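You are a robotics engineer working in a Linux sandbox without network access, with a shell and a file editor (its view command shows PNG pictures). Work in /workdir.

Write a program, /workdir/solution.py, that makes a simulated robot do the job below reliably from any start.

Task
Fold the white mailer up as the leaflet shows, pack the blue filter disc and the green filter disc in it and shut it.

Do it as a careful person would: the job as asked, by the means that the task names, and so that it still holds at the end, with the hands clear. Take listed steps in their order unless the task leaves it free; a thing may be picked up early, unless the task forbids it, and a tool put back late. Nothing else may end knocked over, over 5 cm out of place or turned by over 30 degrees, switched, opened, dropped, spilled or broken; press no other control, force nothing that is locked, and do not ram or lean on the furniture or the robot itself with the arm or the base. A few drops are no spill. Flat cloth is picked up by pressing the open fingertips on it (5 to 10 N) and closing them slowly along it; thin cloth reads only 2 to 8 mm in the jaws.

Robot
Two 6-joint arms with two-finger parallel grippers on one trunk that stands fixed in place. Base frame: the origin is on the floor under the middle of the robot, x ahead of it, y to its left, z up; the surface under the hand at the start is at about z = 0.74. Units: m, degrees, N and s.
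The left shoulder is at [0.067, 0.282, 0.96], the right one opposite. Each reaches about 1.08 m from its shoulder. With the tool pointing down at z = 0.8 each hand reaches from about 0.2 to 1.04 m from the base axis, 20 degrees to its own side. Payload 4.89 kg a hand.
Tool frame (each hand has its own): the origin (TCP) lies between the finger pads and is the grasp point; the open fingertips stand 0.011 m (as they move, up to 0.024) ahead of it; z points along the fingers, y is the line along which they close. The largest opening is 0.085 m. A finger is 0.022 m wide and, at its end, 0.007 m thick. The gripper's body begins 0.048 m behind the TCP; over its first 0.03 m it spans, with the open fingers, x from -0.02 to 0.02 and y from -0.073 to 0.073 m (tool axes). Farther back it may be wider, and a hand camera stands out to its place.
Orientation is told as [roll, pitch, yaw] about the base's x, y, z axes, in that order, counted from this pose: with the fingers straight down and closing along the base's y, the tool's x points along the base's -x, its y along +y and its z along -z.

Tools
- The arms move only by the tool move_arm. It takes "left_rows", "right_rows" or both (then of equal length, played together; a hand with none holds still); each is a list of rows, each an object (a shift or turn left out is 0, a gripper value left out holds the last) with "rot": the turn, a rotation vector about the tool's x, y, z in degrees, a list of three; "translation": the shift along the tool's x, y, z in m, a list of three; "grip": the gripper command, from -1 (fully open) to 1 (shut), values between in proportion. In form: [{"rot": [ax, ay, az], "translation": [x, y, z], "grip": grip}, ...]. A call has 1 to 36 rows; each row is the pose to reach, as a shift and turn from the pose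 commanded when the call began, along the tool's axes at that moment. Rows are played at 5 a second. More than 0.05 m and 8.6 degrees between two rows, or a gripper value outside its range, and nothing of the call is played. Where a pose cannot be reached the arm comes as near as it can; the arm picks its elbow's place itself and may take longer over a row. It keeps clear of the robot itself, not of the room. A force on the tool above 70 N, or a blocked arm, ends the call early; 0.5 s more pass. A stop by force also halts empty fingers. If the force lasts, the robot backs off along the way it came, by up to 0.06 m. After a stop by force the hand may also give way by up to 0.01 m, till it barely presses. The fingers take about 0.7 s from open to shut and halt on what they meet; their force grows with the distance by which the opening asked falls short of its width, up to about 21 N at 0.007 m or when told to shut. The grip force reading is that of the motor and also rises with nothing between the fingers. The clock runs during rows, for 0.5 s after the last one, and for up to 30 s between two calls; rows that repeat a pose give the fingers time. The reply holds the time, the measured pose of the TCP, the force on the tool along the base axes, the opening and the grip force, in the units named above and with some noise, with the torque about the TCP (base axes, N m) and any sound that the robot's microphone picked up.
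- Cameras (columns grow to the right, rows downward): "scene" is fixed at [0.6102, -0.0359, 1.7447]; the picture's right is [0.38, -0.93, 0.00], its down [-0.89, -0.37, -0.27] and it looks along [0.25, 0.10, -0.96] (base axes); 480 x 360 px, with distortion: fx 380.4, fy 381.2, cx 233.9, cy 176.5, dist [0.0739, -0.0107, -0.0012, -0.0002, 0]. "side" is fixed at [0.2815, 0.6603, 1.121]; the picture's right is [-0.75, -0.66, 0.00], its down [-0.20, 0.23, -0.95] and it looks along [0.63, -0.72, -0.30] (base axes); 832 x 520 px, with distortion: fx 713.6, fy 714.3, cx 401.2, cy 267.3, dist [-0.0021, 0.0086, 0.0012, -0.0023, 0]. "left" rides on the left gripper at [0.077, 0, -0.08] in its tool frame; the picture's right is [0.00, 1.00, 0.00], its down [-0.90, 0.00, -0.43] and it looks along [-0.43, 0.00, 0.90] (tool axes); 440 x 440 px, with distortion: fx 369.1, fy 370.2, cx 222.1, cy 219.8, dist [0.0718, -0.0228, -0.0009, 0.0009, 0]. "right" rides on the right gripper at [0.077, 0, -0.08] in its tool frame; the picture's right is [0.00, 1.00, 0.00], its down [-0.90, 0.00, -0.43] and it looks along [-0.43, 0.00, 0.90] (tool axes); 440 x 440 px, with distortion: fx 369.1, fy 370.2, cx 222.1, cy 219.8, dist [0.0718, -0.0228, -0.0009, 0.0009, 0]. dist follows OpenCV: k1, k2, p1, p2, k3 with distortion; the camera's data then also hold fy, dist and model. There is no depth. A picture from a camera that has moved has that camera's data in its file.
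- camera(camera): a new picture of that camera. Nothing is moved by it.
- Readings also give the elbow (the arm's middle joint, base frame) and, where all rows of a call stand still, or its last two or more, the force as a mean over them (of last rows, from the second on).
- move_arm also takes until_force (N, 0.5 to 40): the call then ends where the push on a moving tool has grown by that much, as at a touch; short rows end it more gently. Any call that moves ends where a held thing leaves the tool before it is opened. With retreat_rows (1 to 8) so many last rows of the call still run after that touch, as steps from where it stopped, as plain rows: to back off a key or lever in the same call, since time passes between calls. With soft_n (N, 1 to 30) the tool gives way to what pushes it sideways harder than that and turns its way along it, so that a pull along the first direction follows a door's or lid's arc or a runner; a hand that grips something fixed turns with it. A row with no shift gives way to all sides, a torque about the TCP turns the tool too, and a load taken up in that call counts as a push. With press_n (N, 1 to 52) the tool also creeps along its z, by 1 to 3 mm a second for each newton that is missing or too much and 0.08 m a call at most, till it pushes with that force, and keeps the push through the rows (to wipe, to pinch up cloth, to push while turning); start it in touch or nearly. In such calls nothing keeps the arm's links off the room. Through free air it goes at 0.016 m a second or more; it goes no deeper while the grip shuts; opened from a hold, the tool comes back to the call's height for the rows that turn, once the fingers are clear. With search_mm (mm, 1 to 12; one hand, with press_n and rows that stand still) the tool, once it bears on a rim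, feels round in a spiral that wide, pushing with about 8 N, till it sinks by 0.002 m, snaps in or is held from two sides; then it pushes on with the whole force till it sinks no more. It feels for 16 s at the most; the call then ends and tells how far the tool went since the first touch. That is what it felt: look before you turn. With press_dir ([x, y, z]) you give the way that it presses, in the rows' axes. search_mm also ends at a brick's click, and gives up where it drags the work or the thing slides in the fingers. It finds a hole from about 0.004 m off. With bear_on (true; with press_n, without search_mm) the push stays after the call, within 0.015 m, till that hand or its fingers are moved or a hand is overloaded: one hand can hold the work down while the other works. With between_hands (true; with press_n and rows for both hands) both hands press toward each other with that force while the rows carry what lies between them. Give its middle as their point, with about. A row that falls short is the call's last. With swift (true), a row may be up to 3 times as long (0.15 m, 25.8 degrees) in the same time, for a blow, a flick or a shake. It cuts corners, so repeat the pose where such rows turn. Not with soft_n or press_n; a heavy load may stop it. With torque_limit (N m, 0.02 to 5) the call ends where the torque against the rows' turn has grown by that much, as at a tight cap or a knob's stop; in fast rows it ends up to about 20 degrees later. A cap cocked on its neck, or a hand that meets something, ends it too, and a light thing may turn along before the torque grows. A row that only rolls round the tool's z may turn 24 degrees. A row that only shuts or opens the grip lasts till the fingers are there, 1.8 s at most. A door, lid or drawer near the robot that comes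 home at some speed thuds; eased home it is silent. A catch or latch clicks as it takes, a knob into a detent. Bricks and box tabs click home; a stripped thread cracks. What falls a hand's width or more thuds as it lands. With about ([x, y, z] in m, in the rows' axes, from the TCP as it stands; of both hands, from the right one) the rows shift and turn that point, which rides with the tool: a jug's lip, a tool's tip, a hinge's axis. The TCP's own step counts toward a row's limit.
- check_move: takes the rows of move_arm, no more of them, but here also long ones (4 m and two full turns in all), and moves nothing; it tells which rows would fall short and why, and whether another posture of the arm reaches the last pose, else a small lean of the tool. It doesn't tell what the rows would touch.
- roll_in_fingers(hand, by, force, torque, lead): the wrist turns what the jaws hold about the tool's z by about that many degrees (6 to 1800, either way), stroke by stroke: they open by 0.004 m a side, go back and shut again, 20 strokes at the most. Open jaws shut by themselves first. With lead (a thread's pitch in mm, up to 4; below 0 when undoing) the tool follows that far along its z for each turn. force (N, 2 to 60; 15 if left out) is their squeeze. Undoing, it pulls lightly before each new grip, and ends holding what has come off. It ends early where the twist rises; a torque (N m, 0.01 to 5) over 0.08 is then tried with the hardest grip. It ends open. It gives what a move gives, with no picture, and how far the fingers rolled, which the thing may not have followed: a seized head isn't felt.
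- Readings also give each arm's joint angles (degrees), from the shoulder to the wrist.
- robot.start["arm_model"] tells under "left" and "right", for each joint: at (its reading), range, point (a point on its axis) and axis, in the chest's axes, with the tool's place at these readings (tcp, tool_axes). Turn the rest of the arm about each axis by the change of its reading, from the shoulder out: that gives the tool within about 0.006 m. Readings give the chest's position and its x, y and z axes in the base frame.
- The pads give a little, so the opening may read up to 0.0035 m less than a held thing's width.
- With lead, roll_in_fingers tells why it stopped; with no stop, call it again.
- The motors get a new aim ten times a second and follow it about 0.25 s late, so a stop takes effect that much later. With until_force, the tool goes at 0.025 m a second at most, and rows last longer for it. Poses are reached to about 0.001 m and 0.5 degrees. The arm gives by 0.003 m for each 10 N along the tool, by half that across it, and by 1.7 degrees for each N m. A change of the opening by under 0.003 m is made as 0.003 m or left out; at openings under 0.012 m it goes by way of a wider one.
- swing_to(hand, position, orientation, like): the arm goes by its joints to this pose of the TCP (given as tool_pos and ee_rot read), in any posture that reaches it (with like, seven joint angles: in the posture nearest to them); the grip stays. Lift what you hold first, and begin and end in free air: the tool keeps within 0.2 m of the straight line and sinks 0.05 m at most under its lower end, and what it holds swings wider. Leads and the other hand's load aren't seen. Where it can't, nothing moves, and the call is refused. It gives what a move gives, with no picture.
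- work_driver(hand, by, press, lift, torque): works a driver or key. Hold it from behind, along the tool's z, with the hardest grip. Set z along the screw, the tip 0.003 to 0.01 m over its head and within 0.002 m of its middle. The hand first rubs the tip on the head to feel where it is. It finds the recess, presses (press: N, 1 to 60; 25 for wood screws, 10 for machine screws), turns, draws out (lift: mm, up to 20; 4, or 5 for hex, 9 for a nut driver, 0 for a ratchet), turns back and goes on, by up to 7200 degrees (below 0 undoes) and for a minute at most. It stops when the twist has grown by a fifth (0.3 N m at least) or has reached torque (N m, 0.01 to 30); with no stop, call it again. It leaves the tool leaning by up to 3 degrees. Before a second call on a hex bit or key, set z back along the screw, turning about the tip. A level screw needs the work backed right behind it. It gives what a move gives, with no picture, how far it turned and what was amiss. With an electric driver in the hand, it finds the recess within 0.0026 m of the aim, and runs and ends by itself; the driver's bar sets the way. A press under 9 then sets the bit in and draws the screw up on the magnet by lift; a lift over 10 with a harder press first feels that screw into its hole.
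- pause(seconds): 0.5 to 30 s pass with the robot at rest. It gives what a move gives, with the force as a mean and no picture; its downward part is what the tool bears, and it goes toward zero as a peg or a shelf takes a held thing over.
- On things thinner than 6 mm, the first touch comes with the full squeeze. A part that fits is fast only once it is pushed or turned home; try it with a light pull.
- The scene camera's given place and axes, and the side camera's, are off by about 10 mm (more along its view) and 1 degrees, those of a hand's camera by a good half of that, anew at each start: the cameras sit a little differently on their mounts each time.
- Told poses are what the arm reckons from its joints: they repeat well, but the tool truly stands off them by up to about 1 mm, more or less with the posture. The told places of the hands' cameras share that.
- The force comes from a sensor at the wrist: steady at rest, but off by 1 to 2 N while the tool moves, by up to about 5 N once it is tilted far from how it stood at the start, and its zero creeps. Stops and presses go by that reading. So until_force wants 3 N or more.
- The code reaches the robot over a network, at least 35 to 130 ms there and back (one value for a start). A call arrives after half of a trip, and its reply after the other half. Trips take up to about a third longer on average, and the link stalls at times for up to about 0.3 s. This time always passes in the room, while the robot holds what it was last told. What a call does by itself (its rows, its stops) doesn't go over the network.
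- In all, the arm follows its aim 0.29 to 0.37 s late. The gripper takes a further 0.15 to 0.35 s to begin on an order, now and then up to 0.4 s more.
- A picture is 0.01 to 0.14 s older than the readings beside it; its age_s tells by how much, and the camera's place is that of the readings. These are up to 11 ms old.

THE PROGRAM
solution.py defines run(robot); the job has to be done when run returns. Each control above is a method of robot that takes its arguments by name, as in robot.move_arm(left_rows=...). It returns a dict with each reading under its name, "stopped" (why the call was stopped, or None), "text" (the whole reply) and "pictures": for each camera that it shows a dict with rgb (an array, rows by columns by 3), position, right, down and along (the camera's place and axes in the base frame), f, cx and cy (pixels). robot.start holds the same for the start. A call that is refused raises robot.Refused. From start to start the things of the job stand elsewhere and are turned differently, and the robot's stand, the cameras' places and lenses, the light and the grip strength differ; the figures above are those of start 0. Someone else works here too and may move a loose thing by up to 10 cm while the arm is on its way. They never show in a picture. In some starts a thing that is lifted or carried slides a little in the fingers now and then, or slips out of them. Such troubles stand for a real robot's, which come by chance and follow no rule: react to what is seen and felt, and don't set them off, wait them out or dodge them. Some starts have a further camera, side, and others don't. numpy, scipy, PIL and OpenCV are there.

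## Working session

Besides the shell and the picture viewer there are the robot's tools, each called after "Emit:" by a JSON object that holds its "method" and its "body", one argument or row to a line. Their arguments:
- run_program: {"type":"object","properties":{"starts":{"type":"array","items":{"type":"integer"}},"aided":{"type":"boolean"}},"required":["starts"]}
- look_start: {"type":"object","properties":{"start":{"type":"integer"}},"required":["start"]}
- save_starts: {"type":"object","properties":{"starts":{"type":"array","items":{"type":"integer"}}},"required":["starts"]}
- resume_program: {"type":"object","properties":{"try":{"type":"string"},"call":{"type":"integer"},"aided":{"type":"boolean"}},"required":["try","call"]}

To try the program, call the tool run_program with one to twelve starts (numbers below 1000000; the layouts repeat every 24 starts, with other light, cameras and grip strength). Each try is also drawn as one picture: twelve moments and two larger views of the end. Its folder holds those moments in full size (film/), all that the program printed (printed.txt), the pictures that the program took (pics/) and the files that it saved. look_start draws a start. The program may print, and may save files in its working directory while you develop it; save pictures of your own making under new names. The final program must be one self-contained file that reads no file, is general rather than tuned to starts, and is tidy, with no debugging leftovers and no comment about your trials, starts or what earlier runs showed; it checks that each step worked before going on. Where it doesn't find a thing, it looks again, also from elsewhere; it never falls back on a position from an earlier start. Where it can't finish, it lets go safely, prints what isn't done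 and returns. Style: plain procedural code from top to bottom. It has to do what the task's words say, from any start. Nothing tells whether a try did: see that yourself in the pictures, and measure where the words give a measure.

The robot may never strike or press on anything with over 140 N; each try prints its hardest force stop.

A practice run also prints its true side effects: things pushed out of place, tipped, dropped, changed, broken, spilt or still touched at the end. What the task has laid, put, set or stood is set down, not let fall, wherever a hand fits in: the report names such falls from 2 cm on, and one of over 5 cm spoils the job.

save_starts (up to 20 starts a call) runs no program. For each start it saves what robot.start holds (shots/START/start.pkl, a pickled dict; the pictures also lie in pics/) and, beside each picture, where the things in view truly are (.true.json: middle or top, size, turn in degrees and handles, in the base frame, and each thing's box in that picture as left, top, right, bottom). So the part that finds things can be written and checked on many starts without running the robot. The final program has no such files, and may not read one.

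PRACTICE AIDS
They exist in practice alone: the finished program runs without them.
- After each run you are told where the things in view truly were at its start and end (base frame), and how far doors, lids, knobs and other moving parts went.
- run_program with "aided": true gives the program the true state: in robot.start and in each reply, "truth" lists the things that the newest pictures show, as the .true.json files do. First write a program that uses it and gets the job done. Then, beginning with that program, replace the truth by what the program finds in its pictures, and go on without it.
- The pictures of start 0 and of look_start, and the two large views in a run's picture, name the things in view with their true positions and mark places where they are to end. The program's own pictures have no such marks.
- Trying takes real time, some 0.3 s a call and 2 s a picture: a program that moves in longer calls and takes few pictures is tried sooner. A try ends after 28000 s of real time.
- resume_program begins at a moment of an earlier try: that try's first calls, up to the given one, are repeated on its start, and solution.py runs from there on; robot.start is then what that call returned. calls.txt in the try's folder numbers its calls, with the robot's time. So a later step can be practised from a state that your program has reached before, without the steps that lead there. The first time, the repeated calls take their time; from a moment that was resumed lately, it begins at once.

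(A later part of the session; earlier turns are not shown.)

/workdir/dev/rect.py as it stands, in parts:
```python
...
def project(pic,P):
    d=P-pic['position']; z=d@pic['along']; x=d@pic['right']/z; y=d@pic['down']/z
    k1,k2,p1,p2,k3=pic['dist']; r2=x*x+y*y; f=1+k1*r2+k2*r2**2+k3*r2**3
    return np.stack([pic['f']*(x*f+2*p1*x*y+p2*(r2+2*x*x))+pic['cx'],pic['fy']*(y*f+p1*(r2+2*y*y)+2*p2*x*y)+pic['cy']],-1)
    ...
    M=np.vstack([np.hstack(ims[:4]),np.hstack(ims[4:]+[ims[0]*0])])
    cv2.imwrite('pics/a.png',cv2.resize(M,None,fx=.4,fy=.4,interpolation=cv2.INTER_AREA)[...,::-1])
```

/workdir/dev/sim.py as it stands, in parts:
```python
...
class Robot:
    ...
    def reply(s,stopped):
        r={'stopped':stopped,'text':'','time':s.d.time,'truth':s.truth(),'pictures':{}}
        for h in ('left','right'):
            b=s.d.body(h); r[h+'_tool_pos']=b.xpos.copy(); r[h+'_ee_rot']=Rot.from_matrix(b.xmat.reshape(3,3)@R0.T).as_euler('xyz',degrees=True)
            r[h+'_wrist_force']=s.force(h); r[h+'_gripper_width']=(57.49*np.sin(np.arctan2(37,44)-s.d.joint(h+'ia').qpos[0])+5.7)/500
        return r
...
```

```bash
cd /workdir; cat runs/029_start4/log.txt | sed 's/LBE=[0-9]* //; s/LFE=[0-9]* //; s/RBE=[0-9]* //; s/RFE=[0-9]* //' | cut -c1-200
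```

```text
STEP 5 157.2
grip t=162 [-42.4 -51.8  31.8] [ 0.7  0.5 -0.1] | [ 0. -1.  2.] -92.0 0 BW=83 FW=90 RFE=87
0.003
placed t=163 [-41.6 -51.1  31.7] [0.4 1.2 0.5] | [1.  0.4 2. ] -90.0 0 BW=83 FW=90 RFE=87
sqb t=173 [ 30.5  59.2 199.8] [0.2 0.2 0. ] | [1.  0.4 2. ] -90.0 0 BW=87 FW=90 RFE=87
sqb t=178 [169.6 -21.1 200.6] [ 0.9  0.3 -0.9] | [1.  0.4 2. ] -90.0 0 BW=87 FW=90 RFE=87
under t=181 [231.5 -31.6 -24.1] [ 1.  -0.6 -0.6] | [1.  0.4 2. ] -90.0 0 BW=87 FW=90 RFE=87
up t=183 [228.3 -25.7  22. ] [-0.1 -1.7 -2.2] | [0.  1.4 2. ] -89.0 0 BW=86 FW=90 RIW=5 ROW=19 RWT=6
90 t=185 [128.4 -24.  109.6] [ 1.1  0.3 -0.5] | [ 1.  -0.6  2. ] -90.0 0 BW=86 FW=90 RIW=4 ROW=90 RWT=4
45 t=187 [ 90.8 -13.7 100. ] [ 1.9 -0.9 -0.3] | [0.  0.4 2. ] -90.0 0 BW=86 FW=90 RIW=12 ROW=90 RWT=37
90 t=188 [80.1 -7.9 72.1] [ 0.6 -1.2  1.3] | [0.  0.4 2. ] -90.0 0 BW=86 FW=90 RIW=11 ROW=90 RWT=79
120 t=189 [79.3 -4.9 55.1] [-0.  -1.2  1.9] | [0.  0.4 2. ] -90.0 0 BW=86 FW=90 RIW=12 ROW=90 RWT=99
140 t=191 [78.9 -0.3 36.5] [-0.8 -1.6  3.1] | [0.  0.4 2. ] -90.0 0 BW=86 FW=90 RIW=32 ROW=90 RWT=99
hem t=192 [67.   0.3 21. ] [-0.7 -0.7  0.2] | [0.  0.4 2. ] -90.0 0 BW=86 FW=90 RIW=50 ROW=90 RWT=99
30 t=194 [70.4 -0.1 21.6] [2.5 0.1 0.3] | [-1.   0.4  2. ] -90.0 0 BW=86 FW=90 RIW=59 ROW=90 RWT=99
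24 t=195 [71.8  0.  24.3] [-0.  -0.7 -0.1] | [0.  0.4 3. ] -90.0 1 BW=86 FW=91 RIW=72 ROW=89 RWT=87
19 t=197 [75.2  0.2 26.7] [ 1.8 -0.5 -2.8] | [0.  0.4 4. ] -90.0 1 BW=86 FW=91 RIW=86 ROW=89 RWT=82
14 t=198 [77.7 -0.4 29.6] [ 0.9  0.2 -3.1] | [1.  0.4 5. ] -90.0 2 BW=86 FW=91 RIW=98 ROW=89 RWT=74
0 t=199 [80.4  0.5 31.6] [ 0.9 -1.1 -5.4] | [1.  1.4 6. ] -90.0 2 BW=86 FW=91 RIW=110 ROW=90 RWT=70
drag 0.0092 32.7 t=201 [79.9 -0.2 26.5] [ 0.9 -1.7  2.3] | [0.  0.4 2. ] -90.0 1 BW=86 FW=91 RIW=110 ROW=90 RWT=70
drag 0.0096 32.9 t=202 [79.7  0.2 26. ] [ 5.1 -2.2 19. ] | [0.  0.4 2. ] -90.0 0 BW=86 FW=90 RIW=110 ROW=90 RWT=71
drag 0.0096 32.6 t=203 [79.4  0.5 25.6] [ 7.7 -5.9 30.7] | [0.  0.4 2. ] -90.0 0 BW=86 FW=90 RIW=109 ROW=90 RWT=71
   NOTE ['heard: click']
drag 0.0096 32.6 t=204 [79.2  0.6 24.2] [ 8.3 -7.5 39.5] | [-1.   0.4  2. ] -90.0 0 BW=87 FW=90 RIW=99 ROW=90 RWT=82
eased t=205 [79.2  0.6 24.1] [ 4.  -0.8  8.5] | [-1.   0.4  2. ] -90.0 0 BW=88 FW=90 RIW=98 ROW=90 RWT=83
at [642.7  71.  -89.9]
STEP 6 208.6
under t=213 [-231.8  -30.9  -24.2] [-2.2  2.6 -0.3] | [-0.9  0.3  2. ] -90.0 0 BW=88 FW=90 RIW=98 ROW=90 RWT=83
up t=215 [-227.6  -25.5   22. ] [-2.8  0.7 -1.1] | [-0.9  2.3  3. ] -91.0 1 BW=88 FW=90 LIW=5 LOW=16 LWT=6 RIW=97 ROW=90 RWT=83
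90 t=217 [-128.5  -24.2  109.4] [-3.2  3.4 -0.3] | [-0.9  1.3  3. ] -90.0 1 BW=88 FW=90 LIW=4 LOW=89 LWT=5 RIW=97 ROW=90 RWT=83
45 t=219 [-90.5 -14.9 100. ] [-3.1  2.   0.8] | [-0.9  0.3  2. ] -90.0 1 FW=90 LIW=12 LOW=90 LWT=38 RIW=97 ROW=90 RWT=83
90 t=220 [-80.1  -7.5  71.9] [-1.8  0.8  2.2] | [-0.9  0.3  1. ] -90.0 0 FW=90 LIW=11 LOW=90 LWT=78 RIW=98 ROW=90 RWT=83
120 t=222 [-79.   -5.3  55.4] [-0.8  0.5  2.4] | [-0.9  0.3  1. ] -90.0 0 FW=90 LIW=12 LOW=90 LWT=99 RIW=98 ROW=90 RWT=83
140 t=223 [-79.   -0.8  36.5] [0.1 1.2 2.7] | [-0.9  0.3  1. ] -90.0 0 FW=90 LIW=31 LOW=90 LWT=100 RIW=98 ROW=90 RWT=83
hem t=224 [-66.9   0.6  21.3] [-2.2  0.7  1.6] | [-0.9  0.3  1. ] -90.0 0 BW=88 FW=90 LIW=49 LOW=90 LWT=99 RIW=98 ROW=90 RWT=83
30 t=226 [-70.9  -0.2  21. ] [-4.5  0.3  1.2] | [-0.9  0.3  1. ] -90.0 0 BW=88 FW=90 LIW=58 LOW=90 LWT=99 RIW=98 ROW=90 RWT=83
24 t=228 [-72.8   0.2  23.9] [-4.8 -0.4 -0.2] | [-0.9  0.3  3. ] -90.0 1 BW=88 FW=90 LIW=64 LOW=89 LWT=98 RIW=97 ROW=90 RWT=83
19 t=229 [-74.3   0.   26.8] [-2.   0.8 -2.7] | [-0.9  0.3  4. ] -90.0 2 FW=90 LIW=80 LOW=89 LWT=86 RIW=97 ROW=90 RWT=84
   NOTE ['heard: click', 'stopped in row 1 (left hand): the held thing left the tool; the commanded pose is now the measured one']
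14 t=232 [-77.7   0.6  30. ] [-1.5  0.5 -0.1] | [0.1 0.3 2. ] -90.0 0 FW=90 LIW=99 LOW=90 LWT=80 RIW=97 ROW=90 RWT=83
0 t=234 [-80.2  -0.   31.6] [-0.5  0.6  0.4] | [-0.9  0.3  3. ] -90.0 1 FW=90 LIW=99 LOW=90 LWT=81 RIW=97 ROW=90 RWT=83
drag 0.0096 32.5 t=235 [-80.1   0.1  29.4] [-2.9 -0.1 10.5] | [0.1 0.3 1. ] -90.0 0 FW=90 LIW=99 LOW=90 LWT=81 RIW=97 ROW=90 RWT=83
drag 0.0096 32.5 t=236 [-80.    0.1  29.4] [-4.2 -3.2 23.5] | [0.1 0.3 2. ] -90.0 0 FW=90 LIW=99 LOW=90 LWT=81 RIW=97 ROW=90 RWT=83
drag 0.0096 32.6 t=237 [-79.8   0.1  29.2] [-4.9 -5.7 36.1] | [0.1 0.3 2. ] -90.0 0 FW=90 LIW=98 LOW=90 LWT=82 RIW=97 ROW=90 RWT=83
drag 0.0096 32.7 t=238 [-79.7   0.2  26.3] [-5.8 -5.8 40. ] | [0.1 0.3 2. ] -90.0 0 FW=90 LIW=86 LOW=90 LWT=94 RIW=97 ROW=90 RWT=83
eased t=239 [-79.6   0.5  26. ] [-2.5  0.7  4.5] | [0.1 0.3 2. ] -90.0 0 FW=90 LIW=86 LOW=90 LWT=94 RIW=97 ROW=90 RWT=83
off t=242 [ 79.6 -21.9  99.2] [-0.3 -0.3  0. ] | [1.1 1.3 2. ] -89.0 0 BW=89 FW=90 LIW=86 LOW=90 LWT=94 RIW=96 ROW=90 RWT=83
pushed t=246 [-78.9  -0.2  26. ] [ 1.2 -0.1 10.6] | [1.1 0.4 2. ] -90.0 0 BW=89 FW=90 LIW=86 LOW=90 LWT=94 RIW=96 ROW=90 RWT=83
at [676.6 120.  -89.8]
STEP 7 245.5
behind t=250 [111.9 111.2 115.7] [2.8 0.4 0.4] | [0.  0.4 2. ] -90.0 0 BW=89 FW=90 LIW=86 LOW=90 LWT=94 RWT=83
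60 t=252 [ 92.7  47.3 115.8] [ 3.6  1.6 -0.1] | [-0.  -0.6  3. ] -90.0 1 BW=91 FW=90 LIW=86 LOW=90 LWT=95 RLW=58 ROW=90 RWT=83
135 t=254 [ 42.9  54.6 116.1] [ 4.1 -0.2  0.1] | [-0.  -0.6  3. ] -90.0 1 FW=90 LIW=86 LOW=90 LWT=95 RLW=139 RWT=83
hem t=257 [ 42.7  51.1 116.5] [ 1.1 -1.   0. ] | [0.  0.4 1. ] -90.0 0 FW=90 LIW=86 LOW=90 LWT=94 L=-2 RLW=166 RWT=83
0.0111
off t=260 [190.2  43.8 149.6] [ 1.7  0.2 -1.1] | [0.  0.4 2. ] -90.0 0 BW=90 FW=90 LIW=86 LOW=90 LWT=95 RIW=96 RLW=89 RWT=83
off t=264 [-79.2 -21.8  94.3] [-0.3  0.7  0.2] | [-1.   0.4  1. ] -90.0 0 BW=90 FW=90 LIW=86 LOW=90 LWT=93 RLW=89 RWT=83
at [676.6 121.  -89.8]
STEP 8 264.0
pinch t=273 [79.8  1.7 43.6] [-0.5 -0.4  3.8] | [-0.   0.4  1. ] -90.0 0 FW=90 LIW=86 LOW=90 LWT=93 RIW=97 RLW=89 ROW=90 RWT=83
0.0096
at t=278 [-45.   58.3 204. ] [-1.   4.8  0.4] | [-0.   0.4  1. ] -90.0 0 BW=90 FW=90 LWT=93 RIW=97 RLW=89 ROW=90 RWT=83
pinch t=280 [-45.  59. 204.] [-0.4  4.9  0.1] | [-0.   0.4  1. ] -90.0 0 BW=90 FW=90 LWT=93 RIW=97 RLW=89 ROW=90 RWT=83
0.0104
bent t=284 [-45.2  23.1 141.4] [0.7 3.2 2.7] | [-0.   0.4  1. ] -90.0 0 BW=89 FW=90 LLW=-14 LWT=93 RIW=97 RLW=89 ROW=90 RWT=83 TF=123
off t=290 [-139.9   21.7  209.5] [-0.2  5.1  0.6] | [-1.   0.4  1. ] -90.0 0 BW=89 FW=90 LIW=86 RIW=97 RLW=89 ROW=90 RWT=83 TF=59
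behind t=293 [-111.9  112.1  116.3] [-0.5  4.2  0.7] | [-1.   0.4  1. ] -90.0 0 BW=89 FW=90 LWT=93 RIW=97 RLW=89 ROW=90 RWT=83
60 t=296 [-91.8  46.4 115.2] [-1.8  6.2 -0.4] | [-1.1 -1.6  3. ] -89.0 1 FW=90 LIW=86 LLW=60 LOW=90 LWT=93 RIW=97 RLW=89 ROW=90 RWT=84
135 t=298 [-42.9  55.2 116.4] [-1.6  3.7  1.1] | [-1.1 -0.6  3. ] -90.0 1 FW=90 LLW=141 LWT=93 RIW=97 RLW=89 ROW=90 RWT=83 TF=59
hem t=300 [-42.7  50.7 116.5] [-0.5  3.7  0.3] | [-1.   0.4  2. ] -90.0 0 FW=90 LLW=165 LWT=93 RIW=97 RLW=89 ROW=90 RWT=83 TF=59
0.0118
off t=304 [-190.    44.5  150. ] [0.  4.2 0.5] | [-1.   0.4  1. ] -90.0 0 BW=89 FW=90 LIW=86 LLW=88 RIW=97 RLW=89 ROW=90 RWT=83 TF=59
at [676.6 121.5 -89.6]
STEP 9 304.2
behind t=312 [-10.3  54.7 163.7] [-0.6 -0.9  2.9] | [-0.4  0.4  1. ] -90.0 0 BW=89 FW=90 LLW=88 LWT=93 RIW=97 RLW=89 ROW=90 RWT=83 TF=69
roof t=313 [-10.2  41.  150.5] [-0.  -1.   4.7] | [-0.4  0.4  1. ] -90.0 0 BW=90 FW=90 LLW=88 LWT=93 L=6 RIW=97 RLW=89 ROW=90 RWT=83 TF=93
folded t=314 [-10.1  28.5 137.1] [-0.6 -2.2  8.5] | [-0.4  0.4  1. ] -90.0 0 BW=90 FW=90 LLW=88 LWT=93 L=14 RIW=97 RLW=89 ROW=90 RWT=83 TF=119
26 t=316 [-10.    8.2 125. ] [0.  1.3 2.7] | [-0.5 -0.6  1. ] -90.0 0 BW=91 FW=90 LLW=88 LWT=93 L=22 RIW=97 RLW=89 ROW=90 RWT=83 TF=118
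38 t=323 [ -9.6  -3.9 115.4] [-0.  -0.1  4.6] | [-0.5 -1.6  1. ] -90.0 0 BW=91 FW=90 LIW=86 LLW=88 LOW=90 LWT=93 L=33 RLW=89 RWT=83 TF=118
50 t=325 [-10.3 -12.5 102.3] [ 0.8 -0.   4.9] | [-0.5 -1.6  1. ] -90.0 0 BW=91 FW=90 LIW=86 LLW=88 LOW=90 LWT=93 L=46 RLW=89 RWT=83 TF=119
62 t=326 [-10.1 -19.3  87.7] [-1.8 -0.1  3.8] | [-0.5 -0.6  1. ] -90.0 0 BW=91 FW=90 LIW=86 LLW=88 LOW=90 LWT=93 L=59 RIW=96 RLW=89 RWT=83 TF=118
68 t=328 [ -9.8 -21.3  80.8] [-1.1  1.8  3.3] | [-0.5 -0.6  1. ] -90.0 0 BW=91 FW=90 LIW=86 LLW=88 LOW=90 LWT=93 L=65 RIW=96 RLW=89 RWT=83 TF=117
   NOTE ['stopped in row 6 (left hand): the held thing left the tool; the commanded pose is now the measured one']
rel t=331 [-10.1 -33.   87.1] [ 0.6 -0.7  0.6] | [ 0.5 -6.6  1. ] -89.0 0 BW=91 FW=90 LIW=86 LLW=89 LOW=90 LWT=93 L=74 RLW=89 RWT=83 TF=102
82 t=332 [-10.2 -34.   81.9] [ 0.2 -0.7  4. ] | [ 0.5 -6.6  1. ] -89.0 0 BW=91 FW=90 LIW=86 LLW=89 LOW=90 LWT=93 L=79 RLW=89 RWT=83 TF=99
88 t=333 [-10.1 -35.6  73.2] [0.4 0.6 4.1] | [ 0.5 -6.6  1. ] -89.0 0 BW=91 FW=89 LIW=86 LLW=89 LOW=90 LWT=93 L=88 RLW=89 RWT=83 TF=92
92 t=334 [-10.  -35.4  69.6] [ 0.7 -0.3  5.6] | [ 0.5 -6.6  1. ] -89.0 0 BW=91 FW=89 LIW=86 LLW=89 LOW=90 LWT=93 L=91 RLW=89 RWT=83 TF=88
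off t=337 [-59.5 -35.8 147.9] [ 0.5 -0.3  0.4] | [ 0.5 -6.6  1. ] -89.0 0 BW=91 FW=89 LIW=86 LLW=89 LOW=90 LWT=93 L=91 RWT=83 TF=88
at [669.7 121.5 -89.5]
end | [0.5 0.3 1. ] -89.0 0 BW=91 FW=89 LIW=86 LLW=89 LOW=90 LWT=93 L=91 RLW=89 RWT=83
[]
```

```bash
cd /workdir; ls shots; ls shots/4 shots/4/pics; cat dev/rect.py dev/mont.py; python - <<'EOF'
import pickle,numpy as np,cv2,json
ims=[]
for i in range(24):
    s=pickle.load(open(f'shots/{i}/start.pkl','rb')); im=cv2.resize(s['pictures']['scene']['rgb'][:,:,::-1],(320,240),interpolation=cv2.INTER_AREA); cv2.putText(im,str(i),(3,16),0,.6,(0,0,255),2); ims.append(im)
    T={t['name']:t for t in json.load(open(f'shots/{i}/pics/000_scene.true.json'))} if i<0 else None
cv2.imwrite('pics/a.png',np.vstack([np.hstack(ims[i:i+6]) for i in range(0,24,6)]))
print({k:(v if k!='rgb' else v.shape) for k,v in s['pictures']['left'].items()}); print(s.keys())
EOF
```

```text
0
1
10
11
12
13
14
15
16
17
18
19
2
20
21
22
23
3
4
5
6
7
8
9
shots/4:
pics
start.pkl

shots/4/pics:
000_left.json
000_left.png
000_left.true.json
000_right.json
000_right.png
000_right.true.json
000_scene.json
000_scene.png
000_scene.true.json
000_side.json
000_side.png
000_side.true.json
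import pickle,numpy as np,cv2
def project(pic,P):
    d=P-pic['position']; z=d@pic['along']; x=d@pic['right']/z; y=d@pic['down']/z
    k1,k2,p1,p2,k3=pic['dist']; r2=x*x+y*y; f=1+k1*r2+k2*r2**2+k3*r2**3
    return np.stack([pic['f']*(x*f+2*p1*x*y+p2*(r2+2*x*x))+pic['cx'],pic['fy']*(y*f+p1*(r2+2*y*y)+2*p2*x*y)+pic['cy']],-1)
if __name__=='__main__':
    out,(o,R)=pickle.load(open('runs/011_start4/views.pkl','rb'))
    sc=2
    xs=np.arange(-240,240,1/sc); ys=np.arange(300,-140,-1/sc)
    G=np.stack(np.meshgrid(xs,ys),-1); P=o+np.concatenate([G,np.full(G.shape[:2]+(1,),3.0)],-1)/1000@R.T
    ims=[]
    for p in out:
        print(R.T@(p['position']-o),R.T@p['along'])
        uv=project(p,P).astype(np.float32); im=cv2.remap(p['rgb'],uv[...,0],uv[...,1],cv2.INTER_CUBIC)
        ims.append(im)
    M=np.vstack([np.hstack(ims[:4]),np.hstack(ims[4:]+[ims[0]*0])])
    cv2.imwrite('pics/a.png',cv2.resize(M,None,fx=.4,fy=.4,interpolation=cv2.INTER_AREA)[...,::-1])
import sys,glob
from PIL import Image, ImageDraw
out=sys.argv[1]; cols=int(sys.argv[2]); sc=float(sys.argv[3]); fs=sys.argv[4:]
ims=[Image.open(f).convert('RGB') for f in fs]
w=int(max(i.width for i in ims)*sc); h=int(max(i.height for i in ims)*sc)
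M=Image.new('RGB',(w*cols,h*((len(ims)+cols-1)//cols)))
for k,(f,i) in enumerate(zip(fs,ims)):
    i=i.resize((int(i.width*sc),int(i.height*sc)),Image.LANCZOS); ImageDraw.Draw(i).text((4,4),f.split('/')[-1],fill=(255,0,0))
    M.paste(i,(w*(k%cols),h*(k//cols)))
M.save(out)
{'position': array([0.5649, 0.2894, 1.0674]), 'right': array([ 1.e-04,  1.e+00, -2.e-03]), 'down': array([9.027e-01, 8.000e-04, 4.304e-01]), 'along': array([ 0.4304, -0.0019, -0.9027]), 'f': 369.1, 'cx': 222.1, 'cy': 219.8, 'fy': 370.2, 'dist': array([ 0.0718, -0.0228, -0.0009,  0.0009,  0.    ]), 'model': 'radial', 'age_s': 0.095, 'rgb': (440, 440, 3)}
dict_keys(['stopped', 'text', 'time', 'left_tool_pos', 'left_ee_rot', 'left_wrist_force', 'left_wrist_torque', 'left_gripper_width', 'left_grasp_force', 'left_joint angles', 'left_elbow', 'right_tool_pos', 'right_ee_rot', 'right_wrist_force', 'right_wrist_torque', 'right_gripper_width', 'right_grasp_force', 'right_joint angles', 'right_elbow', 'chest position', 'chest axes', 'pictures', 'arm_model'])
```

View /workdir/pics/a.png

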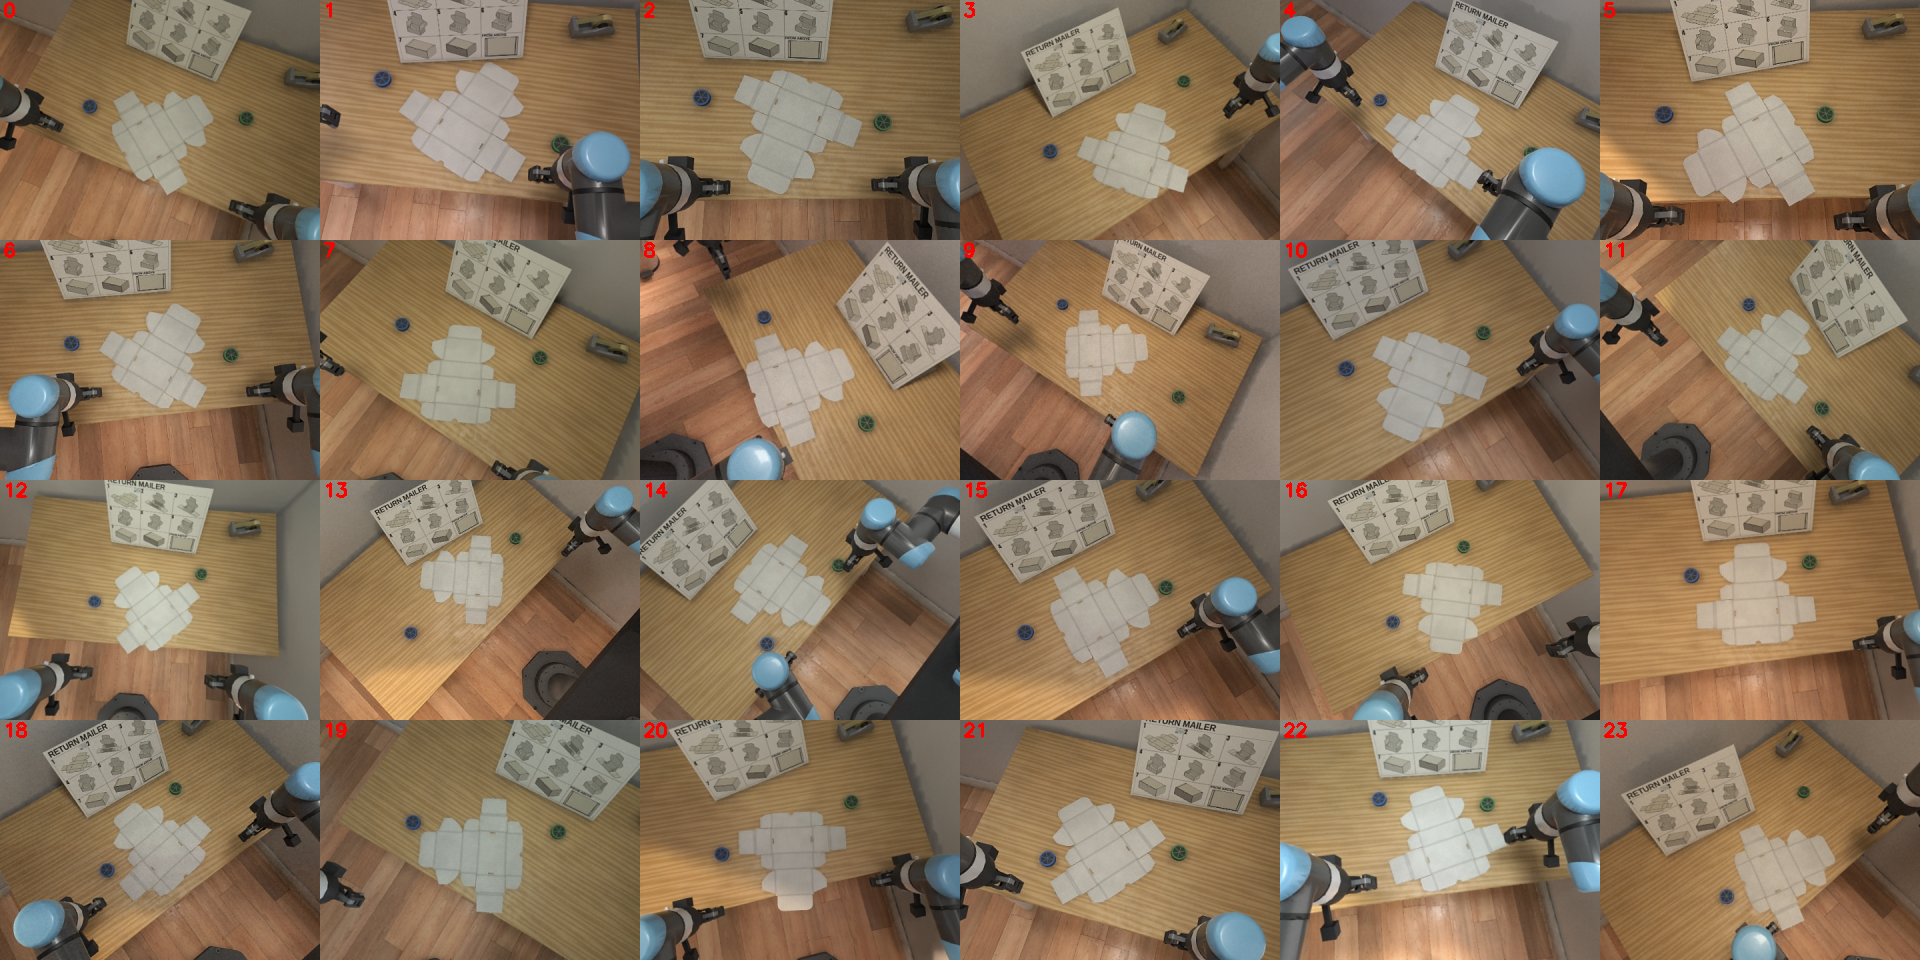

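```bash
cd /workdir; ls runs/029_start4 runs/029_start4/pics | head -30; python - <<'EOF'
import json,glob
t=json.load(open('shots/4/pics/000_scene.true.json')); print(type(t)); 
for x in (t if isinstance(t,list) else t['things'])[:4]: print(x)
for i in range(24):
    t=json.load(open(f'shots/{i}/pics/000_scene.true.json')); T={x['name']:x for x in (t if isinstance(t,list) else t['things'])}
    print(i,[ (n[:5],T[n]['centre'],T[n].get('yaw')) for n in T if n in('white mailer','blue filter disc','green filter disc')])
EOF
ls runs/011_start4
```

```text
runs/029_start4:
calls.txt
film
film.png
log.txt
pics
printed.txt
solution.py

runs/029_start4/pics:
097_scene.json
097_scene.png
098_scene.json
098_scene.png
131_scene.json
131_scene.png
158_scene.json
158_scene.png
168_scene.json
168_scene.png
188_scene.json
188_scene.png
209_scene.json
209_scene.png
<class 'dict'>
{'name': 'white mailer', 'centre': [0.731, 0.006, 0.741], 'size': [0.166, 0.103, 0.003], 'yaw': -87.0, 'tilt': 0, 'foot_top_z': [0.74, 0.743], 'box': [191, 192, 264, 257]}
{'name': 'blue filter disc', 'centre': [0.762, 0.321, 0.749], 'size': [0.055, 0.055, 0.018], 'yaw': 98.0, 'tilt': 0, 'foot_top_z': [0.74, 0.758], 'box': [140, 141, 160, 159]}
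{'name': 'white mailer inside', 'top': [0.735, 0.006, 0.743], 'size': [0.122, 0.076], 'yaw': -87.0}
{'name': 'green filter disc', 'centre': [0.957, -0.314, 0.749], 'size': [0.055, 0.055, 0.018], 'yaw': -62.0, 'tilt': 0, 'foot_top_z': [0.74, 0.758], 'box': [366, 220, 386, 234]}
0 [('white', [0.761, 0.049, 0.741], -128.0), ('blue ', [0.798, 0.322, 0.749], -18.0), ('green', [0.983, -0.28, 0.749], -164.0)]
1 [('white', [0.75, 0.016, 0.741], -117.0), ('blue ', [0.914, 0.296, 0.749], -136.0), ('green', [0.743, -0.3, 0.749], -40.0)]
2 [('white', [0.856, -0.041, 0.741], 67.0), ('blue ', [0.899, 0.276, 0.749], -36.0), ('green', [0.812, -0.319, 0.749], -101.0)]
3 [('white', [0.777, 0.08, 0.741], -142.0), ('blue ', [0.989, 0.325, 0.749], 162.0), ('green', [0.97, -0.323, 0.749], 123.0)]
4 [('white', [0.731, 0.006, 0.741], -87.0), ('blue ', [0.762, 0.321, 0.749], 98.0), ('green', [0.957, -0.314, 0.749], -62.0)]
5 [('white', [0.807, -0.105, 0.741], 27.0), ('blue ', [0.897, 0.229, 0.749], -40.0), ('green', [0.885, -0.3, 0.749], 129.0)]
6 [('white', [0.746, -0.049, 0.741], -127.0), ('blue ', [0.877, 0.248, 0.749], -42.0), ('green', [0.765, -0.351, 0.749], 121.0)]
7 [('white', [0.73, -0.092, 0.741], -64.0), ('blue ', [0.838, 0.248, 0.749], -17.0), ('green', [1.008, -0.294, 0.749], 15.0)]
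8 [('white', [0.72, -0.036, 0.741], -99.0), ('blue ', [0.788, 0.256, 0.749], 154.0), ('green', [0.91, -0.298, 0.749], -157.0)]
9 [('white', [0.783, 0.089, 0.741], -143.0), ('blue ', [0.91, 0.343, 0.749], -13.0), ('green', [0.813, -0.362, 0.749], -135.0)]
10 [('white', [0.79, 0.001, 0.741], 36.0), ('blue ', [0.938, 0.267, 0.749], 165.0), ('green', [0.8, -0.248, 0.749], -44.0)]
11 [('white', [0.77, 0.009, 0.741], -81.0), ('blue ', [0.908, 0.245, 0.749], 77.0), ('green', [0.828, -0.292, 0.749], 20.0)]
12 [('white', [0.757, -0.16, 0.741], -48.0), ('blue ', [0.806, 0.147, 0.749], 133.0), ('green', [0.978, -0.349, 0.749], 40.0)]
13 [('white', [0.786, -0.029, 0.741], -50.0), ('blue ', [0.829, 0.366, 0.749], -153.0), ('green', [0.795, -0.295, 0.749], -22.0)]
14 [('white', [0.851, -0.139, 0.741], 95.0), ('blue ', [0.676, 0.078, 0.749], 97.0), ('green', [0.667, -0.366, 0.749], -50.0)]
15 [('white', [0.812, -0.002, 0.741], 179.0), ('blue ', [0.885, 0.222, 0.749], -35.0), ('green', [0.776, -0.313, 0.749], -180.0)]
16 [('white', [0.848, 0.006, 0.741], 55.0), ('blue ', [0.84, 0.296, 0.749], 65.0), ('green', [0.993, -0.129, 0.749], -122.0)]
17 [('white', [0.747, 0.025, 0.741], -94.0), ('blue ', [0.916, 0.245, 0.749], 133.0), ('green', [0.91, -0.199, 0.749], -126.0)]
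18 [('white', [0.738, -0.1, 0.741], -84.0), ('blue ', [0.832, 0.125, 0.749], -129.0), ('green', [0.956, -0.313, 0.749], 161.0)]
19 [('white', [0.81, 0.096, 0.741], 27.0), ('blue ', [0.76, 0.412, 0.749], -98.0), ('green', [1.005, -0.081, 0.749], 120.0)]
20 [('white', [0.87, -0.033, 0.741], 80.0), ('blue ', [0.878, 0.249, 0.749], -180.0), ('green', [0.967, -0.303, 0.749], -60.0)]
21 [('white', [0.783, 0.154, 0.741], -41.0), ('blue ', [0.727, 0.363, 0.749], -91.0), ('green', [0.869, -0.076, 0.749], -126.0)]
22 [('white', [0.713, -0.091, 0.741], -78.0), ('blue ', [0.957, 0.142, 0.749], 9.0), ('green', [0.881, -0.267, 0.749], 177.0)]
23 [('white', [0.803, 0.085, 0.741], 163.0), ('blue ', [0.837, 0.273, 0.749], 174.0), ('green', [0.985, -0.275, 0.749], -51.0)]
calls.txt
film
film.png
pics
printed.txt
solution.py
views.pkl
```

```bash
cd /workdir; python - <<'EOF'
import pickle,numpy as np,cv2,sys
sys.path.insert(0,'dev'); from rect import project
ims=[]
for i in range(24):
    s=pickle.load(open(f'shots/{i}/start.pkl','rb')); p=s['pictures']['scene']
    ys=np.arange(.8,-.8,-.005); xs=np.arange(1.45,.45,-.005)
    Y,X=np.meshgrid(ys,xs); P=np.stack([X,Y,X*0+.74],-1); uv=project(p,P).astype(np.float32)
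    im=cv2.remap(p['rgb'][...,::-1].copy(),uv[...,0],uv[...,1],cv2.INTER_LINEAR)
    for y in (.5,0,-.5): cv2.line(im,(int((.8-y)/.005),0),(int((.8-y)/.005),200),(0,0,255),1)
    cv2.line(im,(0,90),(320,90),(0,0,255),1)
    cv2.putText(im,str(i),(3,16),0,.6,(0,255,255),2); ims.append(im[:200,:320])
cv2.imwrite('pics/a.png',np.vstack([np.hstack(ims[i:i+5]+[ims[0]*0]*(5-len(ims[i:i+5]))) for i in range(0,24,5)]))
EOF
```

```text
(no output)
```

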